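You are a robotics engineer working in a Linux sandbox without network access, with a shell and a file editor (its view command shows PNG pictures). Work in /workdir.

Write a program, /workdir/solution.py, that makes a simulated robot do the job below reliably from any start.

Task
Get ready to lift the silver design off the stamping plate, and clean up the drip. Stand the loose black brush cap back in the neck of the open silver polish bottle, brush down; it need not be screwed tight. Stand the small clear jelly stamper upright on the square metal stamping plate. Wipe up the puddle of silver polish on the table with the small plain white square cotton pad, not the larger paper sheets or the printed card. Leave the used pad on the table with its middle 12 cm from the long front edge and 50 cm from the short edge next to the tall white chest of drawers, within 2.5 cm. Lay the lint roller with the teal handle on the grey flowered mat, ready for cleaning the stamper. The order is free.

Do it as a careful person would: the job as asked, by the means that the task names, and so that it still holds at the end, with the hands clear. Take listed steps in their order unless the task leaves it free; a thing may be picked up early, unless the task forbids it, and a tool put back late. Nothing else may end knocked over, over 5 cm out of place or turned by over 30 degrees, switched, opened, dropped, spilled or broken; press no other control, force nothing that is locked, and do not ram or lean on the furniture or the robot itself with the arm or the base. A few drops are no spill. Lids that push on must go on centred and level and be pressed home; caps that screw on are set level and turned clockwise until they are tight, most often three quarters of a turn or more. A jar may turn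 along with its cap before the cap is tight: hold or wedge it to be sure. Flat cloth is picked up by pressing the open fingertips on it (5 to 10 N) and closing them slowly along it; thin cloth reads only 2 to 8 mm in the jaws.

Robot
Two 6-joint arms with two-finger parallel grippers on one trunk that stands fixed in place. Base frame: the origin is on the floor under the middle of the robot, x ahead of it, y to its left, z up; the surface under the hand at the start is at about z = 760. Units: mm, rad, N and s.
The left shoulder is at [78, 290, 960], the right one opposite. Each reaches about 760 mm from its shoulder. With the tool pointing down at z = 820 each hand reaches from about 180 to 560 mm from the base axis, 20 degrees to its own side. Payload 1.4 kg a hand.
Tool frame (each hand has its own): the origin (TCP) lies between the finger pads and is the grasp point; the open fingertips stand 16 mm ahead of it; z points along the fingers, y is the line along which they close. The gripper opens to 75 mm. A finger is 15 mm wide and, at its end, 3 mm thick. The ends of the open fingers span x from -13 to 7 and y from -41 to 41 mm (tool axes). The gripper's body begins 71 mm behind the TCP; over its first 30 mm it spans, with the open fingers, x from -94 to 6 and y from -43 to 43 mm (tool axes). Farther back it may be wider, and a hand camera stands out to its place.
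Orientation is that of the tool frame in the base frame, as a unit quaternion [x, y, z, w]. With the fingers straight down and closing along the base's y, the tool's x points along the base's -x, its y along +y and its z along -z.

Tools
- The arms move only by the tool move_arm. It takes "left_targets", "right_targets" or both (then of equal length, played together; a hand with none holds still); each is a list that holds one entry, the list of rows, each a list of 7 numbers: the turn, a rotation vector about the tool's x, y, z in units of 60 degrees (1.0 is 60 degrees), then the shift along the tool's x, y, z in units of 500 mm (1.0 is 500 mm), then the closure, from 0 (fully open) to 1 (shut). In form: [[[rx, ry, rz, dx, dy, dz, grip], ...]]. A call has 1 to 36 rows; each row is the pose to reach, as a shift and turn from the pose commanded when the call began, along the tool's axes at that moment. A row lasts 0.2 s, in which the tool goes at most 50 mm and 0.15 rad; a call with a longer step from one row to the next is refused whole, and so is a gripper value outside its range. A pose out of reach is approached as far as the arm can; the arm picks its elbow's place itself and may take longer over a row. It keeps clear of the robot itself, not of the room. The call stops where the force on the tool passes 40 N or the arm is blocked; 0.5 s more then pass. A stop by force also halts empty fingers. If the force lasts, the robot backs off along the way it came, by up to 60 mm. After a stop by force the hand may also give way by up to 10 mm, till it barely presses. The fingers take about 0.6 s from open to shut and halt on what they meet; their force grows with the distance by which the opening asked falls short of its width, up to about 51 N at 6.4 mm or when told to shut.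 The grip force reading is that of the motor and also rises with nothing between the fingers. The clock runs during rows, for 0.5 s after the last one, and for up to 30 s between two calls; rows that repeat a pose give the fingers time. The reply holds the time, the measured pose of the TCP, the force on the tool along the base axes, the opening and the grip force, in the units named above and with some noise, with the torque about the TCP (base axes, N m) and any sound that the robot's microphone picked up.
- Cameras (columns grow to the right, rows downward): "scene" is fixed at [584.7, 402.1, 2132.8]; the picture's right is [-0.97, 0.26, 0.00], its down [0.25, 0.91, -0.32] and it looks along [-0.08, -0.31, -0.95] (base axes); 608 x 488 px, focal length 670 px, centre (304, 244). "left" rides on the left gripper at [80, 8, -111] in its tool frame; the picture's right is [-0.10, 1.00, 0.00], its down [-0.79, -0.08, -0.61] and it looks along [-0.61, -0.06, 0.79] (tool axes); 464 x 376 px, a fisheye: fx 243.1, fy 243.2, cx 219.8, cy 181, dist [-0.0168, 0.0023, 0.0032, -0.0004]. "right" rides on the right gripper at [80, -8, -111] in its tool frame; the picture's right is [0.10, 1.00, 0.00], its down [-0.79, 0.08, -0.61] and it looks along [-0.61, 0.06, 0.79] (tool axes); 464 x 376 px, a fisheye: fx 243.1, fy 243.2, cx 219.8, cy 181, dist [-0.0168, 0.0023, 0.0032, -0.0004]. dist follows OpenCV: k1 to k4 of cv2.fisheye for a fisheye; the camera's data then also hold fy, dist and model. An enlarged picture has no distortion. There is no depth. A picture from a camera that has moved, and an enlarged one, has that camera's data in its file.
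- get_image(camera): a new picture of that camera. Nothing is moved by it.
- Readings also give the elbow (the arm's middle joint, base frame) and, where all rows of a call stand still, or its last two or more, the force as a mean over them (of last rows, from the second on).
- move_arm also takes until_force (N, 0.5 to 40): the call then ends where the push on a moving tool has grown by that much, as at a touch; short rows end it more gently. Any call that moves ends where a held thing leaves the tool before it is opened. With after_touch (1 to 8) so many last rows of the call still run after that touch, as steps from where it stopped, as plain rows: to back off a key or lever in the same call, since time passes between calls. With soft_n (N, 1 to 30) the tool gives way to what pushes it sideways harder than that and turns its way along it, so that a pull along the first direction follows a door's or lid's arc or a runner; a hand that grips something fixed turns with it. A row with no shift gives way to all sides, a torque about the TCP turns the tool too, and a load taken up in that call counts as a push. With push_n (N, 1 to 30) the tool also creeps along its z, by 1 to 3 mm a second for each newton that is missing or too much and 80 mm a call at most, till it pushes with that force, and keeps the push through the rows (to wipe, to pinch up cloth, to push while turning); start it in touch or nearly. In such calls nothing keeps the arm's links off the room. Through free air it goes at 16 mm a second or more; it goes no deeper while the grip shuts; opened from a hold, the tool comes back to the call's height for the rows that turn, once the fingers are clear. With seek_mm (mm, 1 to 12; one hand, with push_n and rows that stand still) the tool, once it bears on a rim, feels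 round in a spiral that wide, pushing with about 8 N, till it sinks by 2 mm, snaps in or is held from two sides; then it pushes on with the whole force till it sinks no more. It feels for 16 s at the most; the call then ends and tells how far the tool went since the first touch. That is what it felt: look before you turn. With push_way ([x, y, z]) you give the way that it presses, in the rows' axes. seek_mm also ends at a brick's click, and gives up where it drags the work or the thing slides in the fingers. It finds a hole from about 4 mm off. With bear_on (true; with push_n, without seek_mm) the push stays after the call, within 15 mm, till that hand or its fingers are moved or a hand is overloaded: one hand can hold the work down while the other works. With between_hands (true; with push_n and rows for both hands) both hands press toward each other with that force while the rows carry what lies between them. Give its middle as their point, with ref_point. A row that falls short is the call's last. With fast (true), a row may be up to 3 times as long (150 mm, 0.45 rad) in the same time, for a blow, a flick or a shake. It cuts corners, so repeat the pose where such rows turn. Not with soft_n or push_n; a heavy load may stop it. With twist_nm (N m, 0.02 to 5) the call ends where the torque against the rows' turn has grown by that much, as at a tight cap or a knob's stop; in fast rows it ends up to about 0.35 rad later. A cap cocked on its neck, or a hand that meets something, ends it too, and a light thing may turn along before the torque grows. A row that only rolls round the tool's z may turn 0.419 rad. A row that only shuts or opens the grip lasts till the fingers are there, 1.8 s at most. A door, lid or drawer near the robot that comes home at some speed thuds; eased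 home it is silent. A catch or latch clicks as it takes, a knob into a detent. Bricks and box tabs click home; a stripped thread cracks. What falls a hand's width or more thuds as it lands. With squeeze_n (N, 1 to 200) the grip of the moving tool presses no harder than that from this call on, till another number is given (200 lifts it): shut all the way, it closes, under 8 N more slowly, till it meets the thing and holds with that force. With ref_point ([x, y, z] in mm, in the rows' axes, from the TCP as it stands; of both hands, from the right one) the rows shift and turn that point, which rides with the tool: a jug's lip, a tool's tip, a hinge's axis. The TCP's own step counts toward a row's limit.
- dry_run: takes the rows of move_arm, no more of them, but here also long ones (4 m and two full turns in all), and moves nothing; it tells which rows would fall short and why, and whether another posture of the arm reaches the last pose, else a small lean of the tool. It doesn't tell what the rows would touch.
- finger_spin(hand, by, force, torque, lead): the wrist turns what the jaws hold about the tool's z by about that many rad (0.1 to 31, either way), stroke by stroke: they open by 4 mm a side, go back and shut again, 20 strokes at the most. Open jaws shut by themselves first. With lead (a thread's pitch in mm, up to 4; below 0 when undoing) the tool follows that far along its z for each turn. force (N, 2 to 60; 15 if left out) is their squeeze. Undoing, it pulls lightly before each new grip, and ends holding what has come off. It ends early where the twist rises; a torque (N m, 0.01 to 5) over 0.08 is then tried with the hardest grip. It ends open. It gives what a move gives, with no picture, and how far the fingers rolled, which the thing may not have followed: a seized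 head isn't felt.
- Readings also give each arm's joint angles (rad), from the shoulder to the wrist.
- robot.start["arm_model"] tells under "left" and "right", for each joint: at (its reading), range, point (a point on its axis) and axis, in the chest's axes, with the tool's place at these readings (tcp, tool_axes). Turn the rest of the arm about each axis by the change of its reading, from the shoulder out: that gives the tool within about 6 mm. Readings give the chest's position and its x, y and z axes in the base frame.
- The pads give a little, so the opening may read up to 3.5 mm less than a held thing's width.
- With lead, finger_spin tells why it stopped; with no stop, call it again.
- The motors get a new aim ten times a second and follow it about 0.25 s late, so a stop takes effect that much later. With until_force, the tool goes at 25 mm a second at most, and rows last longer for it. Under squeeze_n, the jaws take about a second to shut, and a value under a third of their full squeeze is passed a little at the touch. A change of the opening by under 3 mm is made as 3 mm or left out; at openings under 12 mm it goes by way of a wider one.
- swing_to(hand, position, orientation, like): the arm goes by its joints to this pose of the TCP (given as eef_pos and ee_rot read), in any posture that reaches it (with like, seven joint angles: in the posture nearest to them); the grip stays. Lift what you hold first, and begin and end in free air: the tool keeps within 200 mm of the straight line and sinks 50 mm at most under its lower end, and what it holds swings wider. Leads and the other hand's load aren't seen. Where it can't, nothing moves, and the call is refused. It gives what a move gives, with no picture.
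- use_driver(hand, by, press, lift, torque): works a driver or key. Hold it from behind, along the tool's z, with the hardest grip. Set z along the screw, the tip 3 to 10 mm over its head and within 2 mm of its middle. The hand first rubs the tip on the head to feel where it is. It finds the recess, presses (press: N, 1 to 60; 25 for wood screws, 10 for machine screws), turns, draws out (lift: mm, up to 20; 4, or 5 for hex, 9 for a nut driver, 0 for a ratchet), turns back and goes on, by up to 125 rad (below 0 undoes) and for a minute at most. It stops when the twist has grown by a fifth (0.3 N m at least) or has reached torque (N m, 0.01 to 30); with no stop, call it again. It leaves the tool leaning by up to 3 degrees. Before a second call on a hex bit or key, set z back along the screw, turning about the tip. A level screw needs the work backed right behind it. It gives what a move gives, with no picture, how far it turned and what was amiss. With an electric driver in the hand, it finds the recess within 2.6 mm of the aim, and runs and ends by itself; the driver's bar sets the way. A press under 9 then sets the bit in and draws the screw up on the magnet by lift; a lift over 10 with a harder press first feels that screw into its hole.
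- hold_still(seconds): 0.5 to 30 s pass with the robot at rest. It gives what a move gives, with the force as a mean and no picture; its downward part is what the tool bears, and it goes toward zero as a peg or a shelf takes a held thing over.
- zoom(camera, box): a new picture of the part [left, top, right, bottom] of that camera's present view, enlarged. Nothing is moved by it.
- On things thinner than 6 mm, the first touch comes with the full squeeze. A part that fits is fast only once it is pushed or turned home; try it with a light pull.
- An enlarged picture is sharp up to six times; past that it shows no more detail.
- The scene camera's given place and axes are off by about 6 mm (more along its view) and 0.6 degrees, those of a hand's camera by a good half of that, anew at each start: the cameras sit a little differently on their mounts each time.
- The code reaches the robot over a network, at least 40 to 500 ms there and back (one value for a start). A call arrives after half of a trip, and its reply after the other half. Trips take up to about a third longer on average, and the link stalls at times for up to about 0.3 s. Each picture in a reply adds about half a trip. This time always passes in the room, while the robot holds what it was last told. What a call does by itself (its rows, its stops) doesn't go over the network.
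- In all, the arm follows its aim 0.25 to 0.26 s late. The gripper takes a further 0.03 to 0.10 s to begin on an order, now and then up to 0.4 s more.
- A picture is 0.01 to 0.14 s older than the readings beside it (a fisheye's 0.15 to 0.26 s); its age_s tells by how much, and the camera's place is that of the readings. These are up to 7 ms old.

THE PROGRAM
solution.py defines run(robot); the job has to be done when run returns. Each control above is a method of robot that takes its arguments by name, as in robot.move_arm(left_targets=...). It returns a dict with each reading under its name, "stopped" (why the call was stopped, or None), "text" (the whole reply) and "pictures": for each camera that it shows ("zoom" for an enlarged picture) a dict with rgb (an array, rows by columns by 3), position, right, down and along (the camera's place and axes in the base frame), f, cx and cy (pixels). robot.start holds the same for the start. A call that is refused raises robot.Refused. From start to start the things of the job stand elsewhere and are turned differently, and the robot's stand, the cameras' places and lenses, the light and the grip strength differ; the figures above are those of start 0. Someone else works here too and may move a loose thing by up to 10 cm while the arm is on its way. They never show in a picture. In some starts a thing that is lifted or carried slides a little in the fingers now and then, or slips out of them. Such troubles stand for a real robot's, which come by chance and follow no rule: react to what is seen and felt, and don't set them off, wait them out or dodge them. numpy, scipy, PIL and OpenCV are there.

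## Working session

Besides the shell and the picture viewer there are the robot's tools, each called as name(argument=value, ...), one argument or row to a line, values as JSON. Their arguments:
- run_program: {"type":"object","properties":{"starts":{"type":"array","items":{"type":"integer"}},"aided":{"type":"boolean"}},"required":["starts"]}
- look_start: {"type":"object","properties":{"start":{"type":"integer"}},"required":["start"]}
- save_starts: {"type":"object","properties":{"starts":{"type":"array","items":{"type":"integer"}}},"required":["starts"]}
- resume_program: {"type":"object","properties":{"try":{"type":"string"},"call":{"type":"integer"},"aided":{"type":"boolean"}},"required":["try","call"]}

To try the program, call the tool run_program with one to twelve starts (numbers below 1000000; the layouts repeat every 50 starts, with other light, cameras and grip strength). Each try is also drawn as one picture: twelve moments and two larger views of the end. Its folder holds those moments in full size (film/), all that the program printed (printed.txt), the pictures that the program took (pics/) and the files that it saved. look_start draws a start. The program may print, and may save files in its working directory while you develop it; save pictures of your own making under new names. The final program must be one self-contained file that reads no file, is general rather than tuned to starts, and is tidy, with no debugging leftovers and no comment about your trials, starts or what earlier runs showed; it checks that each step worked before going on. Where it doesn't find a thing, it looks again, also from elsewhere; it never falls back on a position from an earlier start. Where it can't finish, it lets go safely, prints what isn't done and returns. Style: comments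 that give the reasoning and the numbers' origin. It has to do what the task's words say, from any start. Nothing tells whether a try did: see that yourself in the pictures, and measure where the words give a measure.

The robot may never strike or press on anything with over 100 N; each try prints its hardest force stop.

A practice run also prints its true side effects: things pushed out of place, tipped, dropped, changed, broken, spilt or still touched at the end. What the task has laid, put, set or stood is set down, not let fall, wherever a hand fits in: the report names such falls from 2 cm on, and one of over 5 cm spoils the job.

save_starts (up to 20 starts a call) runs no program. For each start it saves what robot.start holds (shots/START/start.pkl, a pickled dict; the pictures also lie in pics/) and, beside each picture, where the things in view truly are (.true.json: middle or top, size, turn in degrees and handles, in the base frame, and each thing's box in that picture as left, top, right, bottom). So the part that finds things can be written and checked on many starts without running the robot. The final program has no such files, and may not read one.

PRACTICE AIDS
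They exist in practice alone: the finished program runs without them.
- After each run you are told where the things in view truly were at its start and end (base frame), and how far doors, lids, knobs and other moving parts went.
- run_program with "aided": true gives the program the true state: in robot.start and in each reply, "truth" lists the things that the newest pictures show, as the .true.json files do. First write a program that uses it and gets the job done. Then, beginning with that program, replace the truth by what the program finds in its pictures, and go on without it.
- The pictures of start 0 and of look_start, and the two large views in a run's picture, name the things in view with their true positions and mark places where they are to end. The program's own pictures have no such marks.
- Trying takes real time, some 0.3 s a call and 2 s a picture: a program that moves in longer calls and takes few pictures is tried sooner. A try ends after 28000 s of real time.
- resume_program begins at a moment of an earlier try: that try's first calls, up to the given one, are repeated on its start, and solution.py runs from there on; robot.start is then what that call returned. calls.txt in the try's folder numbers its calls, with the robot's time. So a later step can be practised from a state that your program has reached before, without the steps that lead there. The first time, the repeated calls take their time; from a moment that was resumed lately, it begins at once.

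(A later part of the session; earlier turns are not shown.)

```bash
cd /workdir && cat src/a_core.py src/b_outline.py
```

```text
import contextlib
import copy
import itertools

import cv2
import numpy as np
from scipy import ndimage
from scipy.optimize import least_squares
from scipy.spatial.transform import Rotation

# All lengths are mm, in the base frame. The things' sizes were measured in enlarged pictures.
TABLE_Z = 760.0
MAT_Z = 761.0
MAT_HALF = np.array([142.5, 210.0])
UP = np.array([0.0, 0.0, 1.0])


class Trouble(Exception):
    """A step did not work out; the caller may look again and retry."""


def thrice(attempt):
    for _ in range(2):
        with contextlib.suppress(Trouble):
            return attempt()
    return attempt()


# ---------------------------------------------------------------- geometry

def turn(axis, angle):
    return Rotation.from_rotvec(np.multiply.outer(angle, np.eye(3)[axis])).as_matrix()


def heading(angle):
    return np.stack([np.cos(angle), np.sin(angle), np.zeros_like(angle)], -1)


def unit(v):
    return v / np.linalg.norm(v, axis=-1, keepdims=True)


def rotvec(R):
    return Rotation.from_matrix(R).as_rotvec()


def spin(v):
    return Rotation.from_rotvec(v).as_matrix()


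def at_height(p, z):
    return np.array([p[0], p[1], z], float)


def combinations(*values):
    return [a.ravel() for a in np.meshgrid(*values, indexing="ij")]


def leaning(azimuth, lean):
    """Tool axes with the fingers leaning from straight down toward an azimuth, closing level."""
    return turn(2, azimuth) @ turn(1, np.pi - lean)


def grid(centre, half, step, yaw=0.0):
    """Points of a level rectangle; rows run along its own x, columns along its y."""
    x, y = (np.arange(-h, h + step / 2, step) for h in half)
    R = turn(2, yaw)
    return centre + x[:, None, None] * R[:, 0] + y[None, :, None] * R[:, 1]


def corners(centre, half, yaw=0.0):
    signs = np.array([[1, 1], [1, -1], [-1, -1], [-1, 1]])
    return centre + (signs * half) @ turn(2, yaw)[:, :2].T


def grey(rgb):
    return cv2.cvtColor(rgb, cv2.COLOR_RGB2GRAY).astype(np.float32)


def peak(values):
    """Place of the largest value along the last axis, refined by a parabola, and that value."""
    k = np.clip(values.argmax(-1), 1, values.shape[-1] - 2)[..., None]
    a, b, c = (np.take_along_axis(values, k + i, -1)[..., 0] for i in (-1, 0, 1))
    return k[..., 0] + np.clip((c - a) / np.maximum(2 * (2 * b - a - c), 1e-9), -1, 1), b


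# ---------------------------------------------------------------- cameras

class View:
    """A picture and the camera that took it."""

    def __init__(self, picture):
        self.rgb = picture["rgb"]
        self.C = np.array(picture["position"], float)
        u, _, vt = np.linalg.svd(np.stack([picture[k] for k in ("right", "down", "along")], 1))
        self.R = u @ vt
        self.f = np.array([picture["f"], picture.get("fy", picture["f"])])
        self.centre = np.array([picture["cx"], picture["cy"]]) - 0.5  # arrays index pixel middles
        self.dist = picture["dist"] if picture.get("model") == "fisheye" else None
        self.size = np.array(self.rgb.shape[1::-1])

    def placed(self, C, R):
        other = copy.copy(self)
        other.C, other.R = C, R
        return other

    def nudged(self, v):
        return self.placed(self.C + v[3:6], self.R @ spin(v[:3]))

    def _stretch(self, angle):
        return np.polyval([*self.dist[::-1], 1.0], angle * angle)

    def pixels(self, points):
        d = (np.asarray(points, float) - self.C) @ self.R
        if self.dist is None:
            return d[..., :2] / np.maximum(d[..., 2:], 1e-3) * self.f + self.centre
        r = np.hypot(d[..., :1], d[..., 1:2]) + 1e-9
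        angle = np.arctan2(r, d[..., 2:])
        return d[..., :2] / r * angle * self._stretch(angle) * self.f + self.centre

    def rays(self, pixels):
        n = (np.asarray(pixels, float) - self.centre) / self.f
        if self.dist is None:
            return unit(np.concatenate([n, np.ones_like(n[..., :1])], -1)) @ self.R.T
        angle = r = np.linalg.norm(n, axis=-1, keepdims=True) + 1e-9
        for _ in range(3):
            angle = r / self._stretch(angle)
        return np.concatenate([n / r * np.sin(angle), np.cos(angle)], -1) @ self.R.T

    def hit(self, pixels, z):
        d = self.rays(pixels)
        return self.C + d * (z - self.C[2]) / np.minimum(d[..., 2:], -1e-3)

    def inset(self, points):
        """How many pixels inside the picture's frame the points fall."""
        uv = self.pixels(points)
        return np.minimum(uv, self.size - 1 - uv).min(-1)

    def sample(self, points, image=None):
        uv = self.pixels(points).astype(np.float32)
        return cv2.remap(self.rgb if image is None else image, uv, None, cv2.INTER_LINEAR,
                         borderMode=cv2.BORDER_REPLICATE)


def mosaic(views, points):
    """Colours of a 2-D array of points, blended from overlapping views; black where unseen."""
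    total = np.zeros(points.shape, np.float32)
    weight = np.zeros(points.shape[:2] + (1,), np.float32)
    for view in views:
        w = np.clip(view.inset(points), 0, 30)[..., None]
        if w.any():
            total += view.sample(points) * w
            weight += w
    return total / np.maximum(weight, 1e-6)


class SceneCamera:
    """The fixed camera. Its given place is only approximate, until the mat has refined it."""

    def __init__(self, robot):
        self.robot = robot
        self.view = View(robot.start["pictures"]["scene"])

    def picture(self):
        picture = self.robot.get_image(camera="scene")["pictures"]["scene"]
        return View(picture).placed(self.view.C, self.view.R)

    def cover(self, outline, step):
        """Enlarged pictures that together show a convex outline at about step mm a pixel."""
        view = self.view
        uv = view.pixels(outline)
        depth = (outline.mean(0) - view.C) @ view.R[:, 2]
        size = view.size * np.clip(step * view.f[0] / depth, 1 / 6, 1)
        low = np.clip(uv.min(0), 0, view.size - size)
        high = np.clip(uv.max(0) - size, low, view.size - size)
        counts = np.ceil((high - low) / (0.95 * size)).astype(int) + 1
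        views = []
        for u, v in zip(*combinations(*(np.linspace(*a) for a in zip(low, high, counts)))):
            box = np.float32([u, v] + size * np.array([[0, 0], [1, 0], [1, 1], [0, 1]]))
            if cv2.intersectConvexConvex(box, np.float32(uv))[0] > 1:
                reply = self.robot.zoom(camera="scene", box=box[[0, 2]].ravel().tolist())
                views.append(View(reply["pictures"]["zoom"]).placed(view.C, view.R))
        return views


class Mat:
    """The flowered mat: a sharp top view of it is the map by which the hands find their place."""

    STEP = 0.4

    def __init__(self, scene):
        self.scene, self._rays = scene, {}
        self.refresh(trust=1.0)

    def outline(self, margin=0.0):
        return corners(self.centre, MAT_HALF + margin, self.yaw)

    def local(self, points):
        return ((points - self.centre) @ turn(2, self.yaw))[..., :2]

    def refresh(self, trust=1e4):
        """Finds the mat and maps it. Only the first time may that move the scene camera's place."""
        self._find_roughly()
        self._fit_edges(self.scene.cover(self.outline(30), self.STEP), trust)
        self.points = grid(self.centre, MAT_HALF + 25, self.STEP, self.yaw)
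        self.rgb = mosaic(self.views, self.points)
        self.grey = grey(self.rgb)
        seen = ndimage.minimum_filter(self.grey, 9) > 0
        self._soft = cv2.GaussianBlur(self.grey, (0, 0), 1.2) * seen

    def _find_roughly(self):
        """The rectangle of the mat's size that is darker inside than outside on all four sides."""
        view, step, best = self.scene.picture(), 4.0, (0.0,)
        nx, ny = np.round(MAT_HALF / step).astype(int)
        for yaw in np.radians(np.arange(-30, 31, 1.5)):
            points = grid(np.array([620.0, 0.0, MAT_Z]), (360, 520), step, yaw)
            shade = np.log(grey(view.sample(points)) + 5)
            score = 0.0
            for axis, half, length in ((0, nx, ny), (1, ny, nx)):
                rise = np.roll(shade, -2, axis) - np.roll(shade, 2, axis)
                for side in (1, -1):
                    edge = ndimage.uniform_filter1d(np.clip(side * rise, -0.4, 0.4), 2 * length, 1 - axis)
                    score = score + np.roll(edge, -side * half, axis) / 4
            k = np.unravel_index(score.argmax(), score.shape)
            best = max(best, (score[k], yaw, points[k]), key=lambda b: b[0])
        if best[0] < 0.12:
            raise Trouble("the mat is not in sight")
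        _, self.yaw, self.centre = best

    def _fit_edges(self, views, trust):
        """Four straight edges of known length fix the camera's height and lean over the table."""
        given, centre, yaw = self.scene.view, self.centre, self.yaw
        v = np.zeros(9)

        def errors(v, edges):
            camera, R = given.nudged(v), turn(2, yaw + v[8])
            off = [((camera.hit(uv, MAT_Z) - centre - [v[6], v[7], 0]) @ R)[:, axis] - place
                   for axis, place, uv in edges]
            return np.concatenate(off + [trust * v[:3] / 0.06, trust * v[3:6] / 50])

        for reach in (12, 3, 1.5):
            edges, camera = [], given.nudged(v)
            self.views = [view.placed(camera.C, camera.R) for view in views]
            for axis, side in ((0, 1), (0, -1), (1, 1), (1, -1)):
                along = np.arange(20 - MAT_HALF[1 - axis], MAT_HALF[1 - axis] - 20, 3.0)
                out = side * turn(2, self.yaw)[:, axis]
                line = self.centre + MAT_HALF[axis] * out + along[:, None] * turn(2, self.yaw)[:, 1 - axis]
                shade = grey(mosaic(self.views, line[:, None] + np.arange(-reach, reach, 0.2)[:, None] * out))
                k, rise = peak(ndimage.gaussian_filter1d(shade, 2, axis=1, order=1))
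                good = (rise > 2) & (shade.min(1) > 0)
                found = line + (0.2 * k - reach)[:, None] * out
                edges.append((axis, side * MAT_HALF[axis], camera.pixels(found[good])))
            fit = least_squares(errors, v, args=(edges,), loss="cauchy", f_scale=reach / 10,
                                x_scale=[0.001] * 3 + [1] * 5 + [0.001])
            v = fit.x
            self.centre, self.yaw = centre + [v[6], v[7], 0], yaw + v[8]
        if (np.abs(fit.fun) < 0.3).sum() < 150:
            raise Trouble("the mat's edges are not clear")
        self.scene.view = camera = given.nudged(v)
        self.views = [view.placed(camera.C, camera.R) for view in views]

    def _expected(self, view):
        """The map as a camera would see it, and where it is known."""
        key = (*view.f, *view.centre)
        if key not in self._rays:
            u, v = ((np.arange(2 * n) + 0.5) / 2 - 0.5 for n in view.size)
            self._rays[key] = (view.rays(np.stack(np.meshgrid(u, v), -1)) @ view.R).astype(np.float32)
        d = self._rays[key] @ (view.R.T @ turn(2, self.yaw)).astype(np.float32)
        start = self.local(view.C) - self.local(self.points[0, 0])
        place = (start + d[..., :2] * ((MAT_Z - view.C[2]) / np.minimum(d[..., 2:], -1e-3))) / self.STEP
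        image = cv2.remap(self._soft, place[..., ::-1].astype(np.float32), None, cv2.INTER_LINEAR)
        image, known = (cv2.resize(a, tuple(view.size), interpolation=cv2.INTER_AREA)
                        for a in (image, np.float32(image > 0)))
        return image, known > 0.99

    def _matches(self, view, shade, reach, half):
        """Map points and the pixels at which the patches round them are really seen."""
        expected, known = self._expected(view)
        known = ndimage.minimum_filter(known, 2 * half + 1, mode="constant")
        padded = cv2.copyMakeBorder(shade, *[reach] * 4, cv2.BORDER_REPLICATE)
        pairs = []
        for y, x in np.argwhere(known[::half, ::half]) * half:
            patch = expected[y - half:y + half + 1, x - half:x + half + 1]
            if patch.std() < 8:
                continue
            window = padded[y - half:y + half + 1 + 2 * reach, x - half:x + half + 1 + 2 * reach]
            fit = cv2.matchTemplate(window, patch, cv2.TM_CCOEFF_NORMED)
            _, best, _, (i, j) = cv2.minMaxLoc(fit)
            if best > 0.65 and 0 < min(i, j) and max(i, j) < 2 * reach:
                pairs.append((x, y, x + peak(fit[j])[0] - reach, y + peak(fit[:, i])[0] - reach))
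        pairs = np.array(pairs, float).reshape(-1, 4)
        return view.hit(pairs[:, :2], MAT_Z), pairs[:, 2:]

    def locate(self, view, reach):
        """A hand camera's true place, searched within reach pixels; None if the match is poor."""
        shade, v = grey(view.rgb), np.zeros(6)

        def errors(v, points, seen):
            return np.concatenate([(view.nudged(v).pixels(points) - seen).ravel(), v[:3] * 2, v[3:] / 30])

        for reach, half in ((reach, 14), (6, 10), (3, 8), (3, 8), (3, 8)):
            found, before = self._matches(view.nudged(v), shade, reach, half), v
            if len(found[0]) < 12:
                return None
            for scale in (reach / 3, reach / 10):
                fit = least_squares(errors, v, args=found, loss="cauchy", f_scale=scale,
                                    x_scale=[0.005] * 3 + [1] * 3)
                v = fit.x
            if reach == 3 and np.abs(v - before)[3:].max() < 0.3:
                break
        good = np.linalg.norm(fit.fun[:-6].reshape(-1, 2), axis=1) < 0.6
        return view.nudged(v) if good.sum() >= 45 and good.mean() > 0.6 else None


# ---------------------------------------------------------------- outlines

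class Edges:
    """The edges of a view, faint and strong alike, against which outlines are scored."""

    def __init__(self, view, blur):
        self.view = view
        shade = cv2.GaussianBlur(np.log(view.rgb.astype(np.float32) + 12), (0, 0), blur)
        gy, gx = np.gradient(shade * blur, axis=(0, 1))
        field = np.dstack([(gx * gx - gy * gy).mean(2), (2 * gx * gy).mean(2)])  # doubled angles
        energy = cv2.GaussianBlur((gx * gx + gy * gy).mean(2), (0, 0), 2 * blur)
        self.seen = seen = ndimage.minimum_filter(view.rgb.max(2), int(6 * blur)) > 0
        grain = 4 * np.percentile(energy[seen], 15) if seen.any() else 1.0
        self.field = field * (seen / (2 * energy + grain + 1e-4))[..., None].astype(np.float32)

    def along(self, line):
        """For lines (..., points, 3): about 1 where a piece follows an edge, -1 across one."""
        uv = self.view.pixels(line).astype(np.float32)
        t = unit(uv[..., 1:, :] - uv[..., :-1, :] + np.float32(1e-6))
        middle = (uv[..., 1:, :] + uv[..., :-1, :]) / 2
        field = lookup(self.field, middle)
        return (t[..., 1] ** 2 - t[..., 0] ** 2) * field[..., 0] - 2 * t[..., 0] * t[..., 1] * field[..., 1]

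    def score(self, lines):
        return np.concatenate([self.along(line) for line in lines], -1).mean(-1)

    def length(self, lines):
        """How many pixels of the lines follow edges."""
        return sum((self.along(line) * np.linalg.norm(np.diff(self.view.pixels(line), axis=-2), axis=-1)).sum(-1)
                   for line in lines)


def lookup(image, uv):
    """Values of an image at any number of places; zero outside of it."""
    flat = uv.reshape(-1, 2).astype(np.float32)
    padded = np.pad(flat, ((0, 512 - len(flat) % 512), (0, 0))).reshape(-1, 512, 2)
    values = cv2.remap(image, padded, None, cv2.INTER_LINEAR)
    return values.reshape(-1, *image.shape[2:])[:len(flat)].reshape(uv.shape[:-1] + image.shape[2:])


def search(score, start, reach, step, halvings=0):
    """The parameters within reach of start that score best, on a grid and then on finer ones."""
    best, reach, step = (np.array(a, float) for a in (start, reach, step))
    counts = np.round(reach / step).astype(int)
    for _ in range(halvings + 1):
        tried = best + np.stack(combinations(*(np.arange(-n, n + 1) for n in counts)), -1) * step
        scores = np.concatenate([score(part) for part in np.array_split(tried, len(tried) // 3000 + 1)])
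        best, step, counts = tried[scores.argmax()], step / 2, np.minimum(counts, 2)
    return best, scores.max()


def arc(centre, axis, radius, eye, first=-np.pi, last=np.pi, count=33):
    """Part of a circle round an axis; the angles count from the side that faces the eye."""
    side = unit(np.cross(axis, eye - centre) + 1e-9)
    near = np.cross(side, axis)
    angles = np.linspace(first, last, count)[:, None]
    return centre[..., None, :] + radius * (np.cos(angles) * near[..., None, :] + np.sin(angles) * side[..., None, :])


def flanks(a, b, radius, eye, count=9):
    """The two side outlines of a cylinder from a to b; radius may be a column, one for each point."""
    axis = unit(b - a)
    away = np.cross(axis, eye - a) + 1e-9
    distance = np.linalg.norm(away, axis=-1, keepdims=True)
    side, toward = away / distance, np.minimum(np.mean(radius) / distance, 1)
    line = a[..., None, :] + np.linspace(0, 1, count)[:, None] * (b - a)[..., None, :]
    return [line + radius * (toward * np.cross(side, axis) + s * np.sqrt(1 - toward ** 2) * side)[..., None, :]
            for s in (1, -1)]


def polyline(vertices, count):
    """Lines through vertices (..., n, 3), each side cut into count pieces."""
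    return np.concatenate([np.linspace(vertices[..., i, :], vertices[..., i + 1, :], count, endpoint=False, axis=-2)
                           for i in range(vertices.shape[-2] - 1)] + [vertices[..., -1:, :]], -2)


def disc(radius):
    return cv2.getStructuringElement(cv2.MORPH_ELLIPSE, (2 * int(radius) + 1,) * 2)


def broad(mask, radius):
    """The parts of a mask in which a disc of so many pixels fits."""
    return cv2.morphologyEx(np.uint8(mask), cv2.MORPH_OPEN, disc(radius)) > 0


class Plan(Edges):
    """Views from one place as one picture of a level rectangle, as if taken straight from above."""

    def __init__(self, views, centre, half, step, margin=0.0):
        self.points, self.step, self.z = grid(centre, np.add(half, margin), step), step, centre[2]
        eye = views[0].C
        cy, cx, f = (eye - self.points[0, 0]) / step + [0.5, 0.5, 0]
        super().__init__(View(dict(rgb=mosaic(views, self.points).astype(np.uint8), position=eye, right=[0, 1, 0],
                                   down=[1, 0, 0], along=-UP, f=f, cx=cx, cy=cy)), 1.2)
        shade, skip = np.log(grey(self.view.rgb) + 12), int(4 / step)
        coarse, rim = shade[::skip, ::skip], int(margin / 4) + 1
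        ground = ndimage.percentile_filter(coarse[rim:-rim, rim:-rim], 30, 31)  # of the 12 cm around
        self.relief = shade - cv2.resize(np.pad(ground, rim, "edge"), tuple(self.view.size))

    def blurred(self, image, mm):
        return cv2.GaussianBlur(np.float32(image), (0, 0), mm / self.step)

    def distance_to(self, mask):
        """A function that gives the level distance of points from a mask; large outside the plan."""
        nearness = np.maximum(100 - self.step * cv2.distanceTransform(np.uint8(~mask), cv2.DIST_L2, 5), 0)
        return lambda points: 100 - lookup(nearness, (points[..., 1::-1] - self.points[0, 0, 1::-1]) / self.step)

    def overhead(self, image, z):
        """An image of this plan, moved so that what is z high appears straight over its place."""
        zoom = self.zoom(z)
        warp = np.column_stack([zoom * np.eye(2), (1 - zoom) * self.view.centre])
        return cv2.warpAffine(image, warp, tuple(self.view.size), flags=cv2.INTER_LINEAR | cv2.WARP_INVERSE_MAP)

    def zoom(self, z):
        return (self.view.C[2] - self.z) / (self.view.C[2] - z)

    def scan(self, lines):
        """Scores at every place for an outline that is given round the origin, at about one height."""
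        z = np.concatenate(lines)[:, 2].mean()
        ends = [polyline(line[:, 1::-1], 8) * self.zoom(z) / self.step for line in lines]
        t = unit(np.concatenate([np.diff(e, axis=0) for e in ends]) + 1e-9)
        uv = np.round(np.concatenate([(e[1:] + e[:-1]) / 2 for e in ends])).astype(int)
        half, total = np.abs(uv).max(), 0
        for channel, weight in enumerate((t[:, 1] ** 2 - t[:, 0] ** 2, -2 * t[:, 0] * t[:, 1])):
            kernel = np.zeros((2 * half + 1,) * 2, np.float32)
            np.add.at(kernel, (uv[:, 1] + half, uv[:, 0] + half), weight / len(uv))
            total = total + cv2.filter2D(self.field[..., channel], -1, kernel, borderType=cv2.BORDER_CONSTANT)
        return self.overhead(total, z)
```

```bash
cd /workdir && cat src/e_things.py src/f_survey.py
```

```text
# ---------------------------------------------------------------- the things' shapes

def lifted(x, z):
    return np.stack([x[..., 0], x[..., 1], z + 0 * x[..., 0]], -1)


class Shape:
    """A kind of thing, known by its outline. Its place is x, y and, unless it is round, a heading.

    The least scores lie between those of the real thing and of the best look-alike on this table.
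    """

    headings = ()

    def __init__(self, name, least, least_close):
        self.name, self.least, self.least_close = name, least, least_close

    def blocks(self, x):
        return []

    def fit(self, view, x, reach, edges=None):
        """The place within reach mm of x that fits a view best, and its score."""
        size = np.linalg.norm(lifted(x, MAT_Z) - view.C) / view.f[0]  # mm a pixel
        scale = np.array([1, 1, 1 / self.radius])[:len(x)]
        coarse = max(0.8, reach / 8)
        for blur, step, halvings in ((max(coarse / size, 1.2), coarse, 0), (1.3, coarse / 2, 2)):
            seen = edges or Edges(view, blur)
            x, score = search(lambda x: seen.score(self.lines(x, view.C)), x,
                              np.minimum(reach, [99, 99, 6 * step][:len(x)]) * scale, step * scale, halvings)
            reach = 2 * step
        return x, score

    def find(self, plan, count=8, expected=None):
        """The likeliest places in a plan, with their scores, the best first.

        Where a hand has just left the thing, a fainter outline will do: the soaked pad is as dull
        as the table, and the plate's pattern shines through the stamper.
        """
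        best, which = np.full_like(plan.relief, -9), np.zeros(plan.relief.shape, np.uint8)
        for index, scan in enumerate(self.scans(plan)):
            which[scan > best] = index
            best = np.maximum(best, scan)
        cue = self.cue(plan)
        if expected is not None:
            cue += self.least / 2 * (np.linalg.norm(plan.points[..., :2] - expected[:2], axis=-1) < 15)
        scores, found = best + cue, []
        for _ in range(count):
            row, column = k = np.unravel_index(scores.argmax(), scores.shape)
            cv2.circle(scores, (int(column), int(row)), int(6 / plan.step), -9.0, -1)
            start = np.append(plan.points[k][:2], self.headings[which[k]:][:1])
            x, score = self.fit(plan.view, start, 0.8, plan)
            found.append((x, self.judge(plan, x, score + cue[k])))
        return sorted(found, key=lambda f: -f[1])

    def scans(self, plan):
        return (plan.scan(self.lines(np.array([0, 0, angle]), 1e4 * UP)) for angle in self.headings)

    def cue(self, plan):
        """A map of what speaks against a place apart from its outline; 0 where nothing does."""
        return np.zeros_like(plan.relief)

    def judge(self, plan, x, score):
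        return score


class Upright(Shape):
    """A round thing that stands; its rings are (radius, z)."""

    def __init__(self, name, least, least_close, rings, tiers):
        super().__init__(name, least, least_close)
        self.rings, self.tiers = rings, tiers
        self.radius = max(radius for radius, _ in rings)

    def blocks(self, x):
        return [block(x, radius, top) for radius, top in self.tiers]

    def lines(self, x, eye):
        return [arc(lifted(x, z), UP, radius, eye) for radius, z in self.rings]

    def scans(self, plan):
        return [np.mean([plan.scan([ring]) for ring in self.lines(np.zeros(2), np.array([1.0, 0, 1e4]))], 0)]


class Stamper(Upright):
    WAIST = np.interp(np.linspace(0, 5, 21), range(6), [14.7, 14.2, 13.8, 14.2, 15.1, 15.9])[:, None]

    def lines(self, x, eye):
        """A hand camera looks at it slantwise, and so also sees its waist."""
        waist = flanks(lifted(x, 766.0), lifted(x, 796.0), self.WAIST, eye, len(self.WAIST))
        return super().lines(x, eye) + waist * bool(eye[2] < 1500)

    def cue(self, plan):
        """Its rings are faint, but its head is milky: nothing in it is as dark as the bare mat."""
        darkest = cv2.erode(plan.blurred(plan.relief, 1.0), disc(10 / plan.step))
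        return plan.overhead(np.clip(darkest, 0, 0.2), 812.0) - 0.2


class Glass(Shape):
    """The open bottle as a hand camera sees it, slantwise; arcs are (radius, z, first and last angle, points)."""

    radius = 13.75

    def __init__(self, least_close, arcs):
        super().__init__("the open bottle", None, least_close)
        self.arcs = arcs

    def lines(self, x, eye):
        return [arc(lifted(x, z), UP, radius, eye, *span) for radius, z, *span in self.arcs]


class UnderCap(Glass):
    """What the cap and the fingers leave in sight of it: arcs that face the picture's lower edge."""

    def __init__(self, view):
        super().__init__(0.29, [(5.9, 805.7, -1.1, 1.1, 9), (5.9, 798.2, -1.1, 1.1, 9), (12.1, 789.5, -1, 1, 21),
                                (13.5, 761.7, -1, 1, 17)])
        self.down = at_height(view.R[:, 1], 0)

    def lines(self, x, eye):
        return super().lines(x, eye + 300 * self.down)


class Square(Shape):
    headings = np.radians(np.arange(0, 90, 3.0))

    def __init__(self, name, least, least_close, side, z):
        super().__init__(name, least, least_close)
        self.radius, self.z = side / 2, z

    def lines(self, x, eye):
        out = [heading(x[..., 2] + k * np.pi / 2)[..., None, :] * self.radius for k in range(5)]
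        middle = lifted(x, self.z)[..., None, :]
        return [middle + out[k] + np.linspace(-0.9, 0.9, 21)[:, None] * out[k + 1] for k in range(4)]


class Plate(Square):
    def cue(self, plan):
        """A sheet's corner has two of its sides, but is plain; the plate is etched all over."""
        detail = np.abs(plan.blurred(plan.relief, 0.4) - plan.blurred(plan.relief, 1.0))
        busy = np.minimum(plan.blurred(np.minimum(detail, 0.04), 3) / 0.02, 1)
        return 0.8 * (plan.blurred(busy, 12) - 1)


CAP_RADIUS, CAP_LENGTH, BRUSH_END = 8.15, 32.0, 61.0  # the last counts from the cap's top


def cap_lines(top, axis, eye):
    """The outline of the cap and its stem; axis points from its top to the brush."""
    mouth = top + CAP_LENGTH * axis
    return [*flanks(top, mouth, CAP_RADIUS, eye, 17), arc(top + 0.8 * axis, axis, 8.0, eye, 1.2, 5.08, 11),
            arc(mouth, axis, CAP_RADIUS, eye, -1.3, 1.3, 11), *flanks(mouth + 3 * axis, mouth + 16 * axis, 2.0, eye, 6)]


class LyingCap(Shape):
    """Its place is that of the middle of its body, which is black and has no pattern."""

    headings = np.radians(np.arange(0, 360, 6.0))
    radius, z = CAP_LENGTH / 2, MAT_Z + 9

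    def lines(self, x, eye):
        axis = heading(x[..., 2])
        return cap_lines(lifted(x, self.z) - self.radius * axis, axis, eye)

    def blocks(self, x):
        return [block(x, 0, self.z + CAP_RADIUS, (self.radius, CAP_RADIUS))]

    def cue(self, plan):
        dark = plan.blurred(plan.relief < -0.35, 4)
        return plan.overhead(np.minimum(dark, 0.6), self.z) - 0.6

    def judge(self, plan, x, score):
        along = plan.along(grid(lifted(x, self.z + 3), (13, 6), 1.0, x[2]).transpose(1, 0, 2))
        return score + along.mean() + 2 * np.minimum(along, 0).mean()  # its shading runs lengthwise


class Roller(Shape):
    """Its heading points from the handle to the roll; its place is where the two meet."""

    radius, z = 106.5, TABLE_Z + 23
    ROLL_RADIUS, ROLL_END = 23.0, 103.0
    HANDLE = ((-104, 7.0), (-88, 11.0), (-60, 10.4), (-14, 7.6))  # place along it, radius

    def lines(self, x, eye):
        middle, axis = lifted(x, self.z), heading(x[..., 2])
        side = unit(np.cross(axis, eye - middle))[..., None, :]
        places = np.linspace(-104, -14, 25)[:, None]
        spine = middle[..., None, :] + places * axis[..., None, :]
        radii = np.interp(places, *zip(*self.HANDLE))
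        ends = [middle + s * axis for s in (2.0, self.ROLL_END)]
        return [spine + radii * side, spine - radii * side, arc(middle - 106 * axis, axis, 5.5, eye, 1.6, 4.7, 5),
                *flanks(*ends, self.ROLL_RADIUS, eye, 13),
                *(arc(end, axis, self.ROLL_RADIUS, eye, -1.3, 1.3, 15) for end in ends)]

    def blocks(self, x):
        return [block(x, 0, self.z + 23, (56, self.ROLL_RADIUS), 50), block(x, 0, self.z + 11, (53, 11), -53)]

    def find(self, plan, count=8, expected=None):
        """Tries each long teal patch as the handle, either way round."""
        hue, saturation, _ = cv2.split(cv2.cvtColor(cv2.GaussianBlur(plan.view.rgb, (0, 0), 1), cv2.COLOR_RGB2HSV))
        teal = plan.overhead(np.uint8((np.abs(hue - 94.0) < 14) & (saturation > 75)), self.z)
        labels, count = ndimage.label(broad(teal, 3 / plan.step))
        found = []
        for label in range(1, count + 1):
            xy = plan.points[labels == label][:, :2]
            _, spread, (along, _) = np.linalg.svd(xy - xy.mean(0), full_matrices=False)
            length, width = np.sqrt(12 / len(xy)) * spread
            if 70 < length < 135 and 12 < width < 32:
                for axis in (along, -along):
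                    start = xy.mean(0) + axis * ((xy - xy.mean(0)) @ axis).min() + self.radius * axis
                    found.append(self.fit(plan.view, np.append(start, np.arctan2(axis[1], axis[0])), 8))
        return sorted(found, key=lambda f: -f[1])


NECK_Z, SEATED_Z = 808.5, 834.2  # the bottle's rim, and the top of the cap in its place
STRAIGHT = 6.0  # the cap's top is nearer than this to the bottle's axis only in its place
RIM, BODY = [(4.125, NECK_Z), (5.625, NECK_Z)], [(12.75, 787), (13.75, 762.25)]
# The rim, the thread, the lower end of the bore, the polish, the shoulder and the foot.
NECK = Glass(0.33, RIM + [(5.9, 805.7, -2.2, 2.2, 24), (4.0, 797.4, 1.9, 4.4, 14), (12.1, 789.5),
                          (13.6, 791.5, 1.4, 4.9, 19), (13.5, 761.7, -1.2, 1.2, 17)])
BOTTLE = Upright("the open bottle", 0.42, 0.3, RIM + BODY, [(14, 795), (7, NECK_Z)])
CAPPED = Upright("the capped bottle", 0.42, 0.3, [(8.0, SEATED_Z - 0.8)] + BODY, [(14, 795), (8.2, SEATED_Z)])
STAMPER = Stamper("the stamper", 0.27, 0.23, [(14.9, 761.5), (16.7, 799.5), (16.6, 804.25), (13.1, 816)], [(17, 819)])
NAIL_STAND = Upright("a nail stand", 0.42, 0.3, [(15.85, 762), (11.25, 762)], [(17, 796)])
PLATE = Plate("the plate", 0.3, 0.18, 59.4, MAT_Z + 1)
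PAD = Square("the cotton pad", 0.6, 0.12, 55, TABLE_Z + 2)
CAP = LyingCap("the brush cap", 0.6, 0.25)
ROLLER = Roller("the lint roller", 0.55, 0.25)


# ---------------------------------------------------------------- the table as a whole

class Survey:
    """What the scene camera shows while the arms are parked; left tells where hands have left things."""

    def __init__(self, mat, left):
        self.mat = mat
        mat.refresh()
        self.half = np.abs(mat.outline() - mat.centre).max(0)[:2]
        self.near = Plan(mat.views, mat.centre, self.half, 0.4, 25)
        middle, half = at_height(mat.centre + [-130, 40, 0], TABLE_Z), (320, 500)
        self.wide = Plan(mat.scene.cover(corners(middle, half), 0.9), middle, half, 1.0)
        self.places, self.left = {}, left
        for shape in (BOTTLE, CAPPED, PLATE, CAP, STAMPER):
            self.seek(shape, self.near)
        for shape in (ROLLER, PAD):
            self.seek(shape, self.wide)
        known = [x[:2] for x in (self[BOTTLE], self[CAPPED], self[STAMPER]) if x is not None]
        self.stands = [x for x, score in NAIL_STAND.find(self.near) if score > NAIL_STAND.least
                       and all(np.linalg.norm(x - other) > 29 for other in known)]  # nearer, it is their own ring
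        self.clutter = self._clutter()

    def __getitem__(self, shape):
        return self.places.get(shape)

    def seek(self, shape, plan):
        """Notes the place at which a plan shows a thing, if it does."""
        for x, score in shape.find(plan, 12, self.left.get(shape)):
            if score > shape.least and self._credible(shape, x, score, plan):
                self.places[shape] = x
                return

    def _credible(self, shape, x, score, plan):
        if shape is CAPPED:  # the other bottles have caps, too
            return self[BOTTLE] is None and CAPPED in self.left and np.linalg.norm(x - self.left[CAPPED]) < 110
        if shape is STAMPER:  # other things' rings are like its own
            return all(rival.fit(plan.view, x, 6, plan)[1] < max(0.5, 1.3 * score) for rival in (NAIL_STAND, BOTTLE, CAPPED))
        if shape is CAP:
            return self[CAPPED] is None
        if shape is PLATE:  # a corner of the mat has two of its sides
            return self.on_mat(lifted(x, MAT_Z), 36)
        return shape is not PAD or not self.on_mat(lifted(x, MAT_Z), 0)  # the sheets lie on the mat

    def on_mat(self, points, margin):
        return (np.abs(self.mat.local(points)) < MAT_HALF - margin).all(-1)

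    def around(self):
        """A sharp plan that also takes in the table round the mat."""
        return Plan(self.mat.scene.cover(self.mat.outline(125), 0.4), self.mat.centre, self.half + 125, 0.4)

    def obstacles(self, without=None):
        things = [(shape, x) for shape, x in self.places.items() if shape is not without]
        things += [(NAIL_STAND, x) for x in self.stands]
        return [part for shape, x in things for part in shape.blocks(x)] + self.clutter + [STAND]

    def _clutter(self):
        """Whatever has sharp edges beside and behind the mat, taken as tall as it might be for its width."""
        plan = self.wide
        shade = np.log(plan.view.rgb + 12.0)
        sharp = np.linalg.norm(plan.blurred(shade, 0.9) - plan.blurred(shade, 2.5), axis=2) > 0.04
        sharp &= ndimage.minimum_filter(plan.seen, 15) & ~self.on_mat(plan.points, -9)
        sharp &= self.mat.local(plan.points)[..., 0] > -MAT_HALF[0] - 10
        for shape, x in self.places.items():
            for distance, _ in shape.blocks(x):
                sharp &= distance(plan.points) > 20
        found = []
        for gap, width, height in ((3, 4, 15), (8, 22, 72), (3, 58, 180)):  # pens, polish bottles, jars
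            mask = ndimage.binary_fill_holes(cv2.morphologyEx(np.uint8(broad(sharp, 1)), cv2.MORPH_CLOSE, disc(gap)))
            mask &= ~self.on_mat(plan.points, -9)
            found.append((plan.distance_to(broad(mask, width / 2)), TABLE_Z + height))
        return found

    def bare_mat(self):
        """A function that tells how far points lie inside the part of the mat on which nothing is."""
        plan = self.near
        shade, mat = np.log(grey(plan.view.rgb) + 12), self.on_mat(plan.points, 0) & plan.seen
        pale = np.maximum(plan.relief, shade - np.percentile(shade[mat], 30) - 0.25)
        taken = broad(plan.blurred(pale, 1.0) > 0.3, 14 / plan.step) | ~mat  # sheets and cards
        things = self.obstacles(ROLLER)
        if self[PLATE] is not None:
            things.append(block(self[PLATE], 0, MAT_Z, (30, 30)))
        for distance, _ in things:
            taken |= distance(plan.points) < 1
        inside = plan.distance_to(taken)
        return lambda points: inside(points) * self.on_mat(points, 0)

    def puddles(self, plan):
        """The patches of polish on the bare table, as their points in a plan of 1 mm, the largest first.

        Silver is hardly darker than the table, but bluer by about 8 per cent, also in a shadow.
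        """
        shade = np.log(plan.view.rgb + 12.0)
        tint = plan.blurred(shade[..., 2] - shade[..., 0], 1.5)
        tint -= cv2.resize(ndimage.median_filter(tint[::5, ::5], 19), tuple(plan.view.size))
        before_mat = -MAT_HALF[0] - self.mat.local(plan.points)[..., 0]
        bare = ndimage.minimum_filter(plan.seen, 15) & (before_mat > 10) & (before_mat < 215)  # within the table
        things = self.obstacles()[:-1] + ([] if self[PAD] is None else [block(self[PAD], 0, TABLE_Z, (27, 27))])
        for distance, _ in things:
            bare &= distance(plan.points) > 5
        bluish = np.uint8(broad((tint > 0.03) & bare, 2))
        labels, _ = ndimage.label(cv2.morphologyEx(bluish, cv2.MORPH_CLOSE, disc(8)))  # a shadow can split it
        found = []
        for label, box in enumerate(ndimage.find_objects(labels), 1):
            around = tuple(slice(max(side.start - 8, 0), side.stop + 8) for side in box)
            patch = labels[around] == label
            plain = np.abs(plan.relief[around][cv2.dilate(np.uint8(patch), disc(7)) > 0]) < 0.4
            if patch.sum() > 40 and max(patch.shape) < 120 and plain.mean() > 0.95 and tint[around][patch].max() < 0.2:
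                found.append(plan.points[around][patch])
        return sorted(found, key=len, reverse=True)


def table_edge(views, start, out, half):
    """A point of the table's edge and its outward direction, or None.

    It is sought along rays from start outward, up to half to either side. The wooden floor beyond
    the edge is far redder than the table; a shadow's edge makes no such step.
    """
    side, offsets, reach = np.cross(UP, out), np.arange(-half, half + 1, 2.0), np.arange(320.0)
    rgb = mosaic(views, start + offsets[:, None, None] * side + reach[:, None] * out)
    shade = np.log(rgb + 12)
    step = ndimage.gaussian_filter(shade[..., 0] - shade[..., 2], (0.7, 3), order=(0, 1))
    step *= ndimage.minimum_filter1d(rgb.max(2), 17, axis=1) > 0
    first = (step > 0.015).argmax(1)
    k, rise = peak(np.where(np.abs(reach - first[:, None] - 5) <= 8, step, 0))
    offsets, k = offsets[rise > 0.02], k[rise > 0.02]
    if len(k) < 10:
        return None
    fit = least_squares(lambda v: v[0] + v[1] * offsets - k, [np.median(k), 0], loss="cauchy", f_scale=2, x_scale=[1, 0.01])
    good = np.abs(fit.fun) < 3
    if good.sum() < max(10, 0.6 * len(k)) or abs(fit.x[1]) > 0.2 or np.ptp(offsets[good]) < min(half, 80):
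        return None  # a short piece tells the direction badly
    middle = offsets[good].mean()
    return start + middle * side + (fit.x[0] + fit.x[1] * middle) * out, unit(out - fit.x[1] * side)
```

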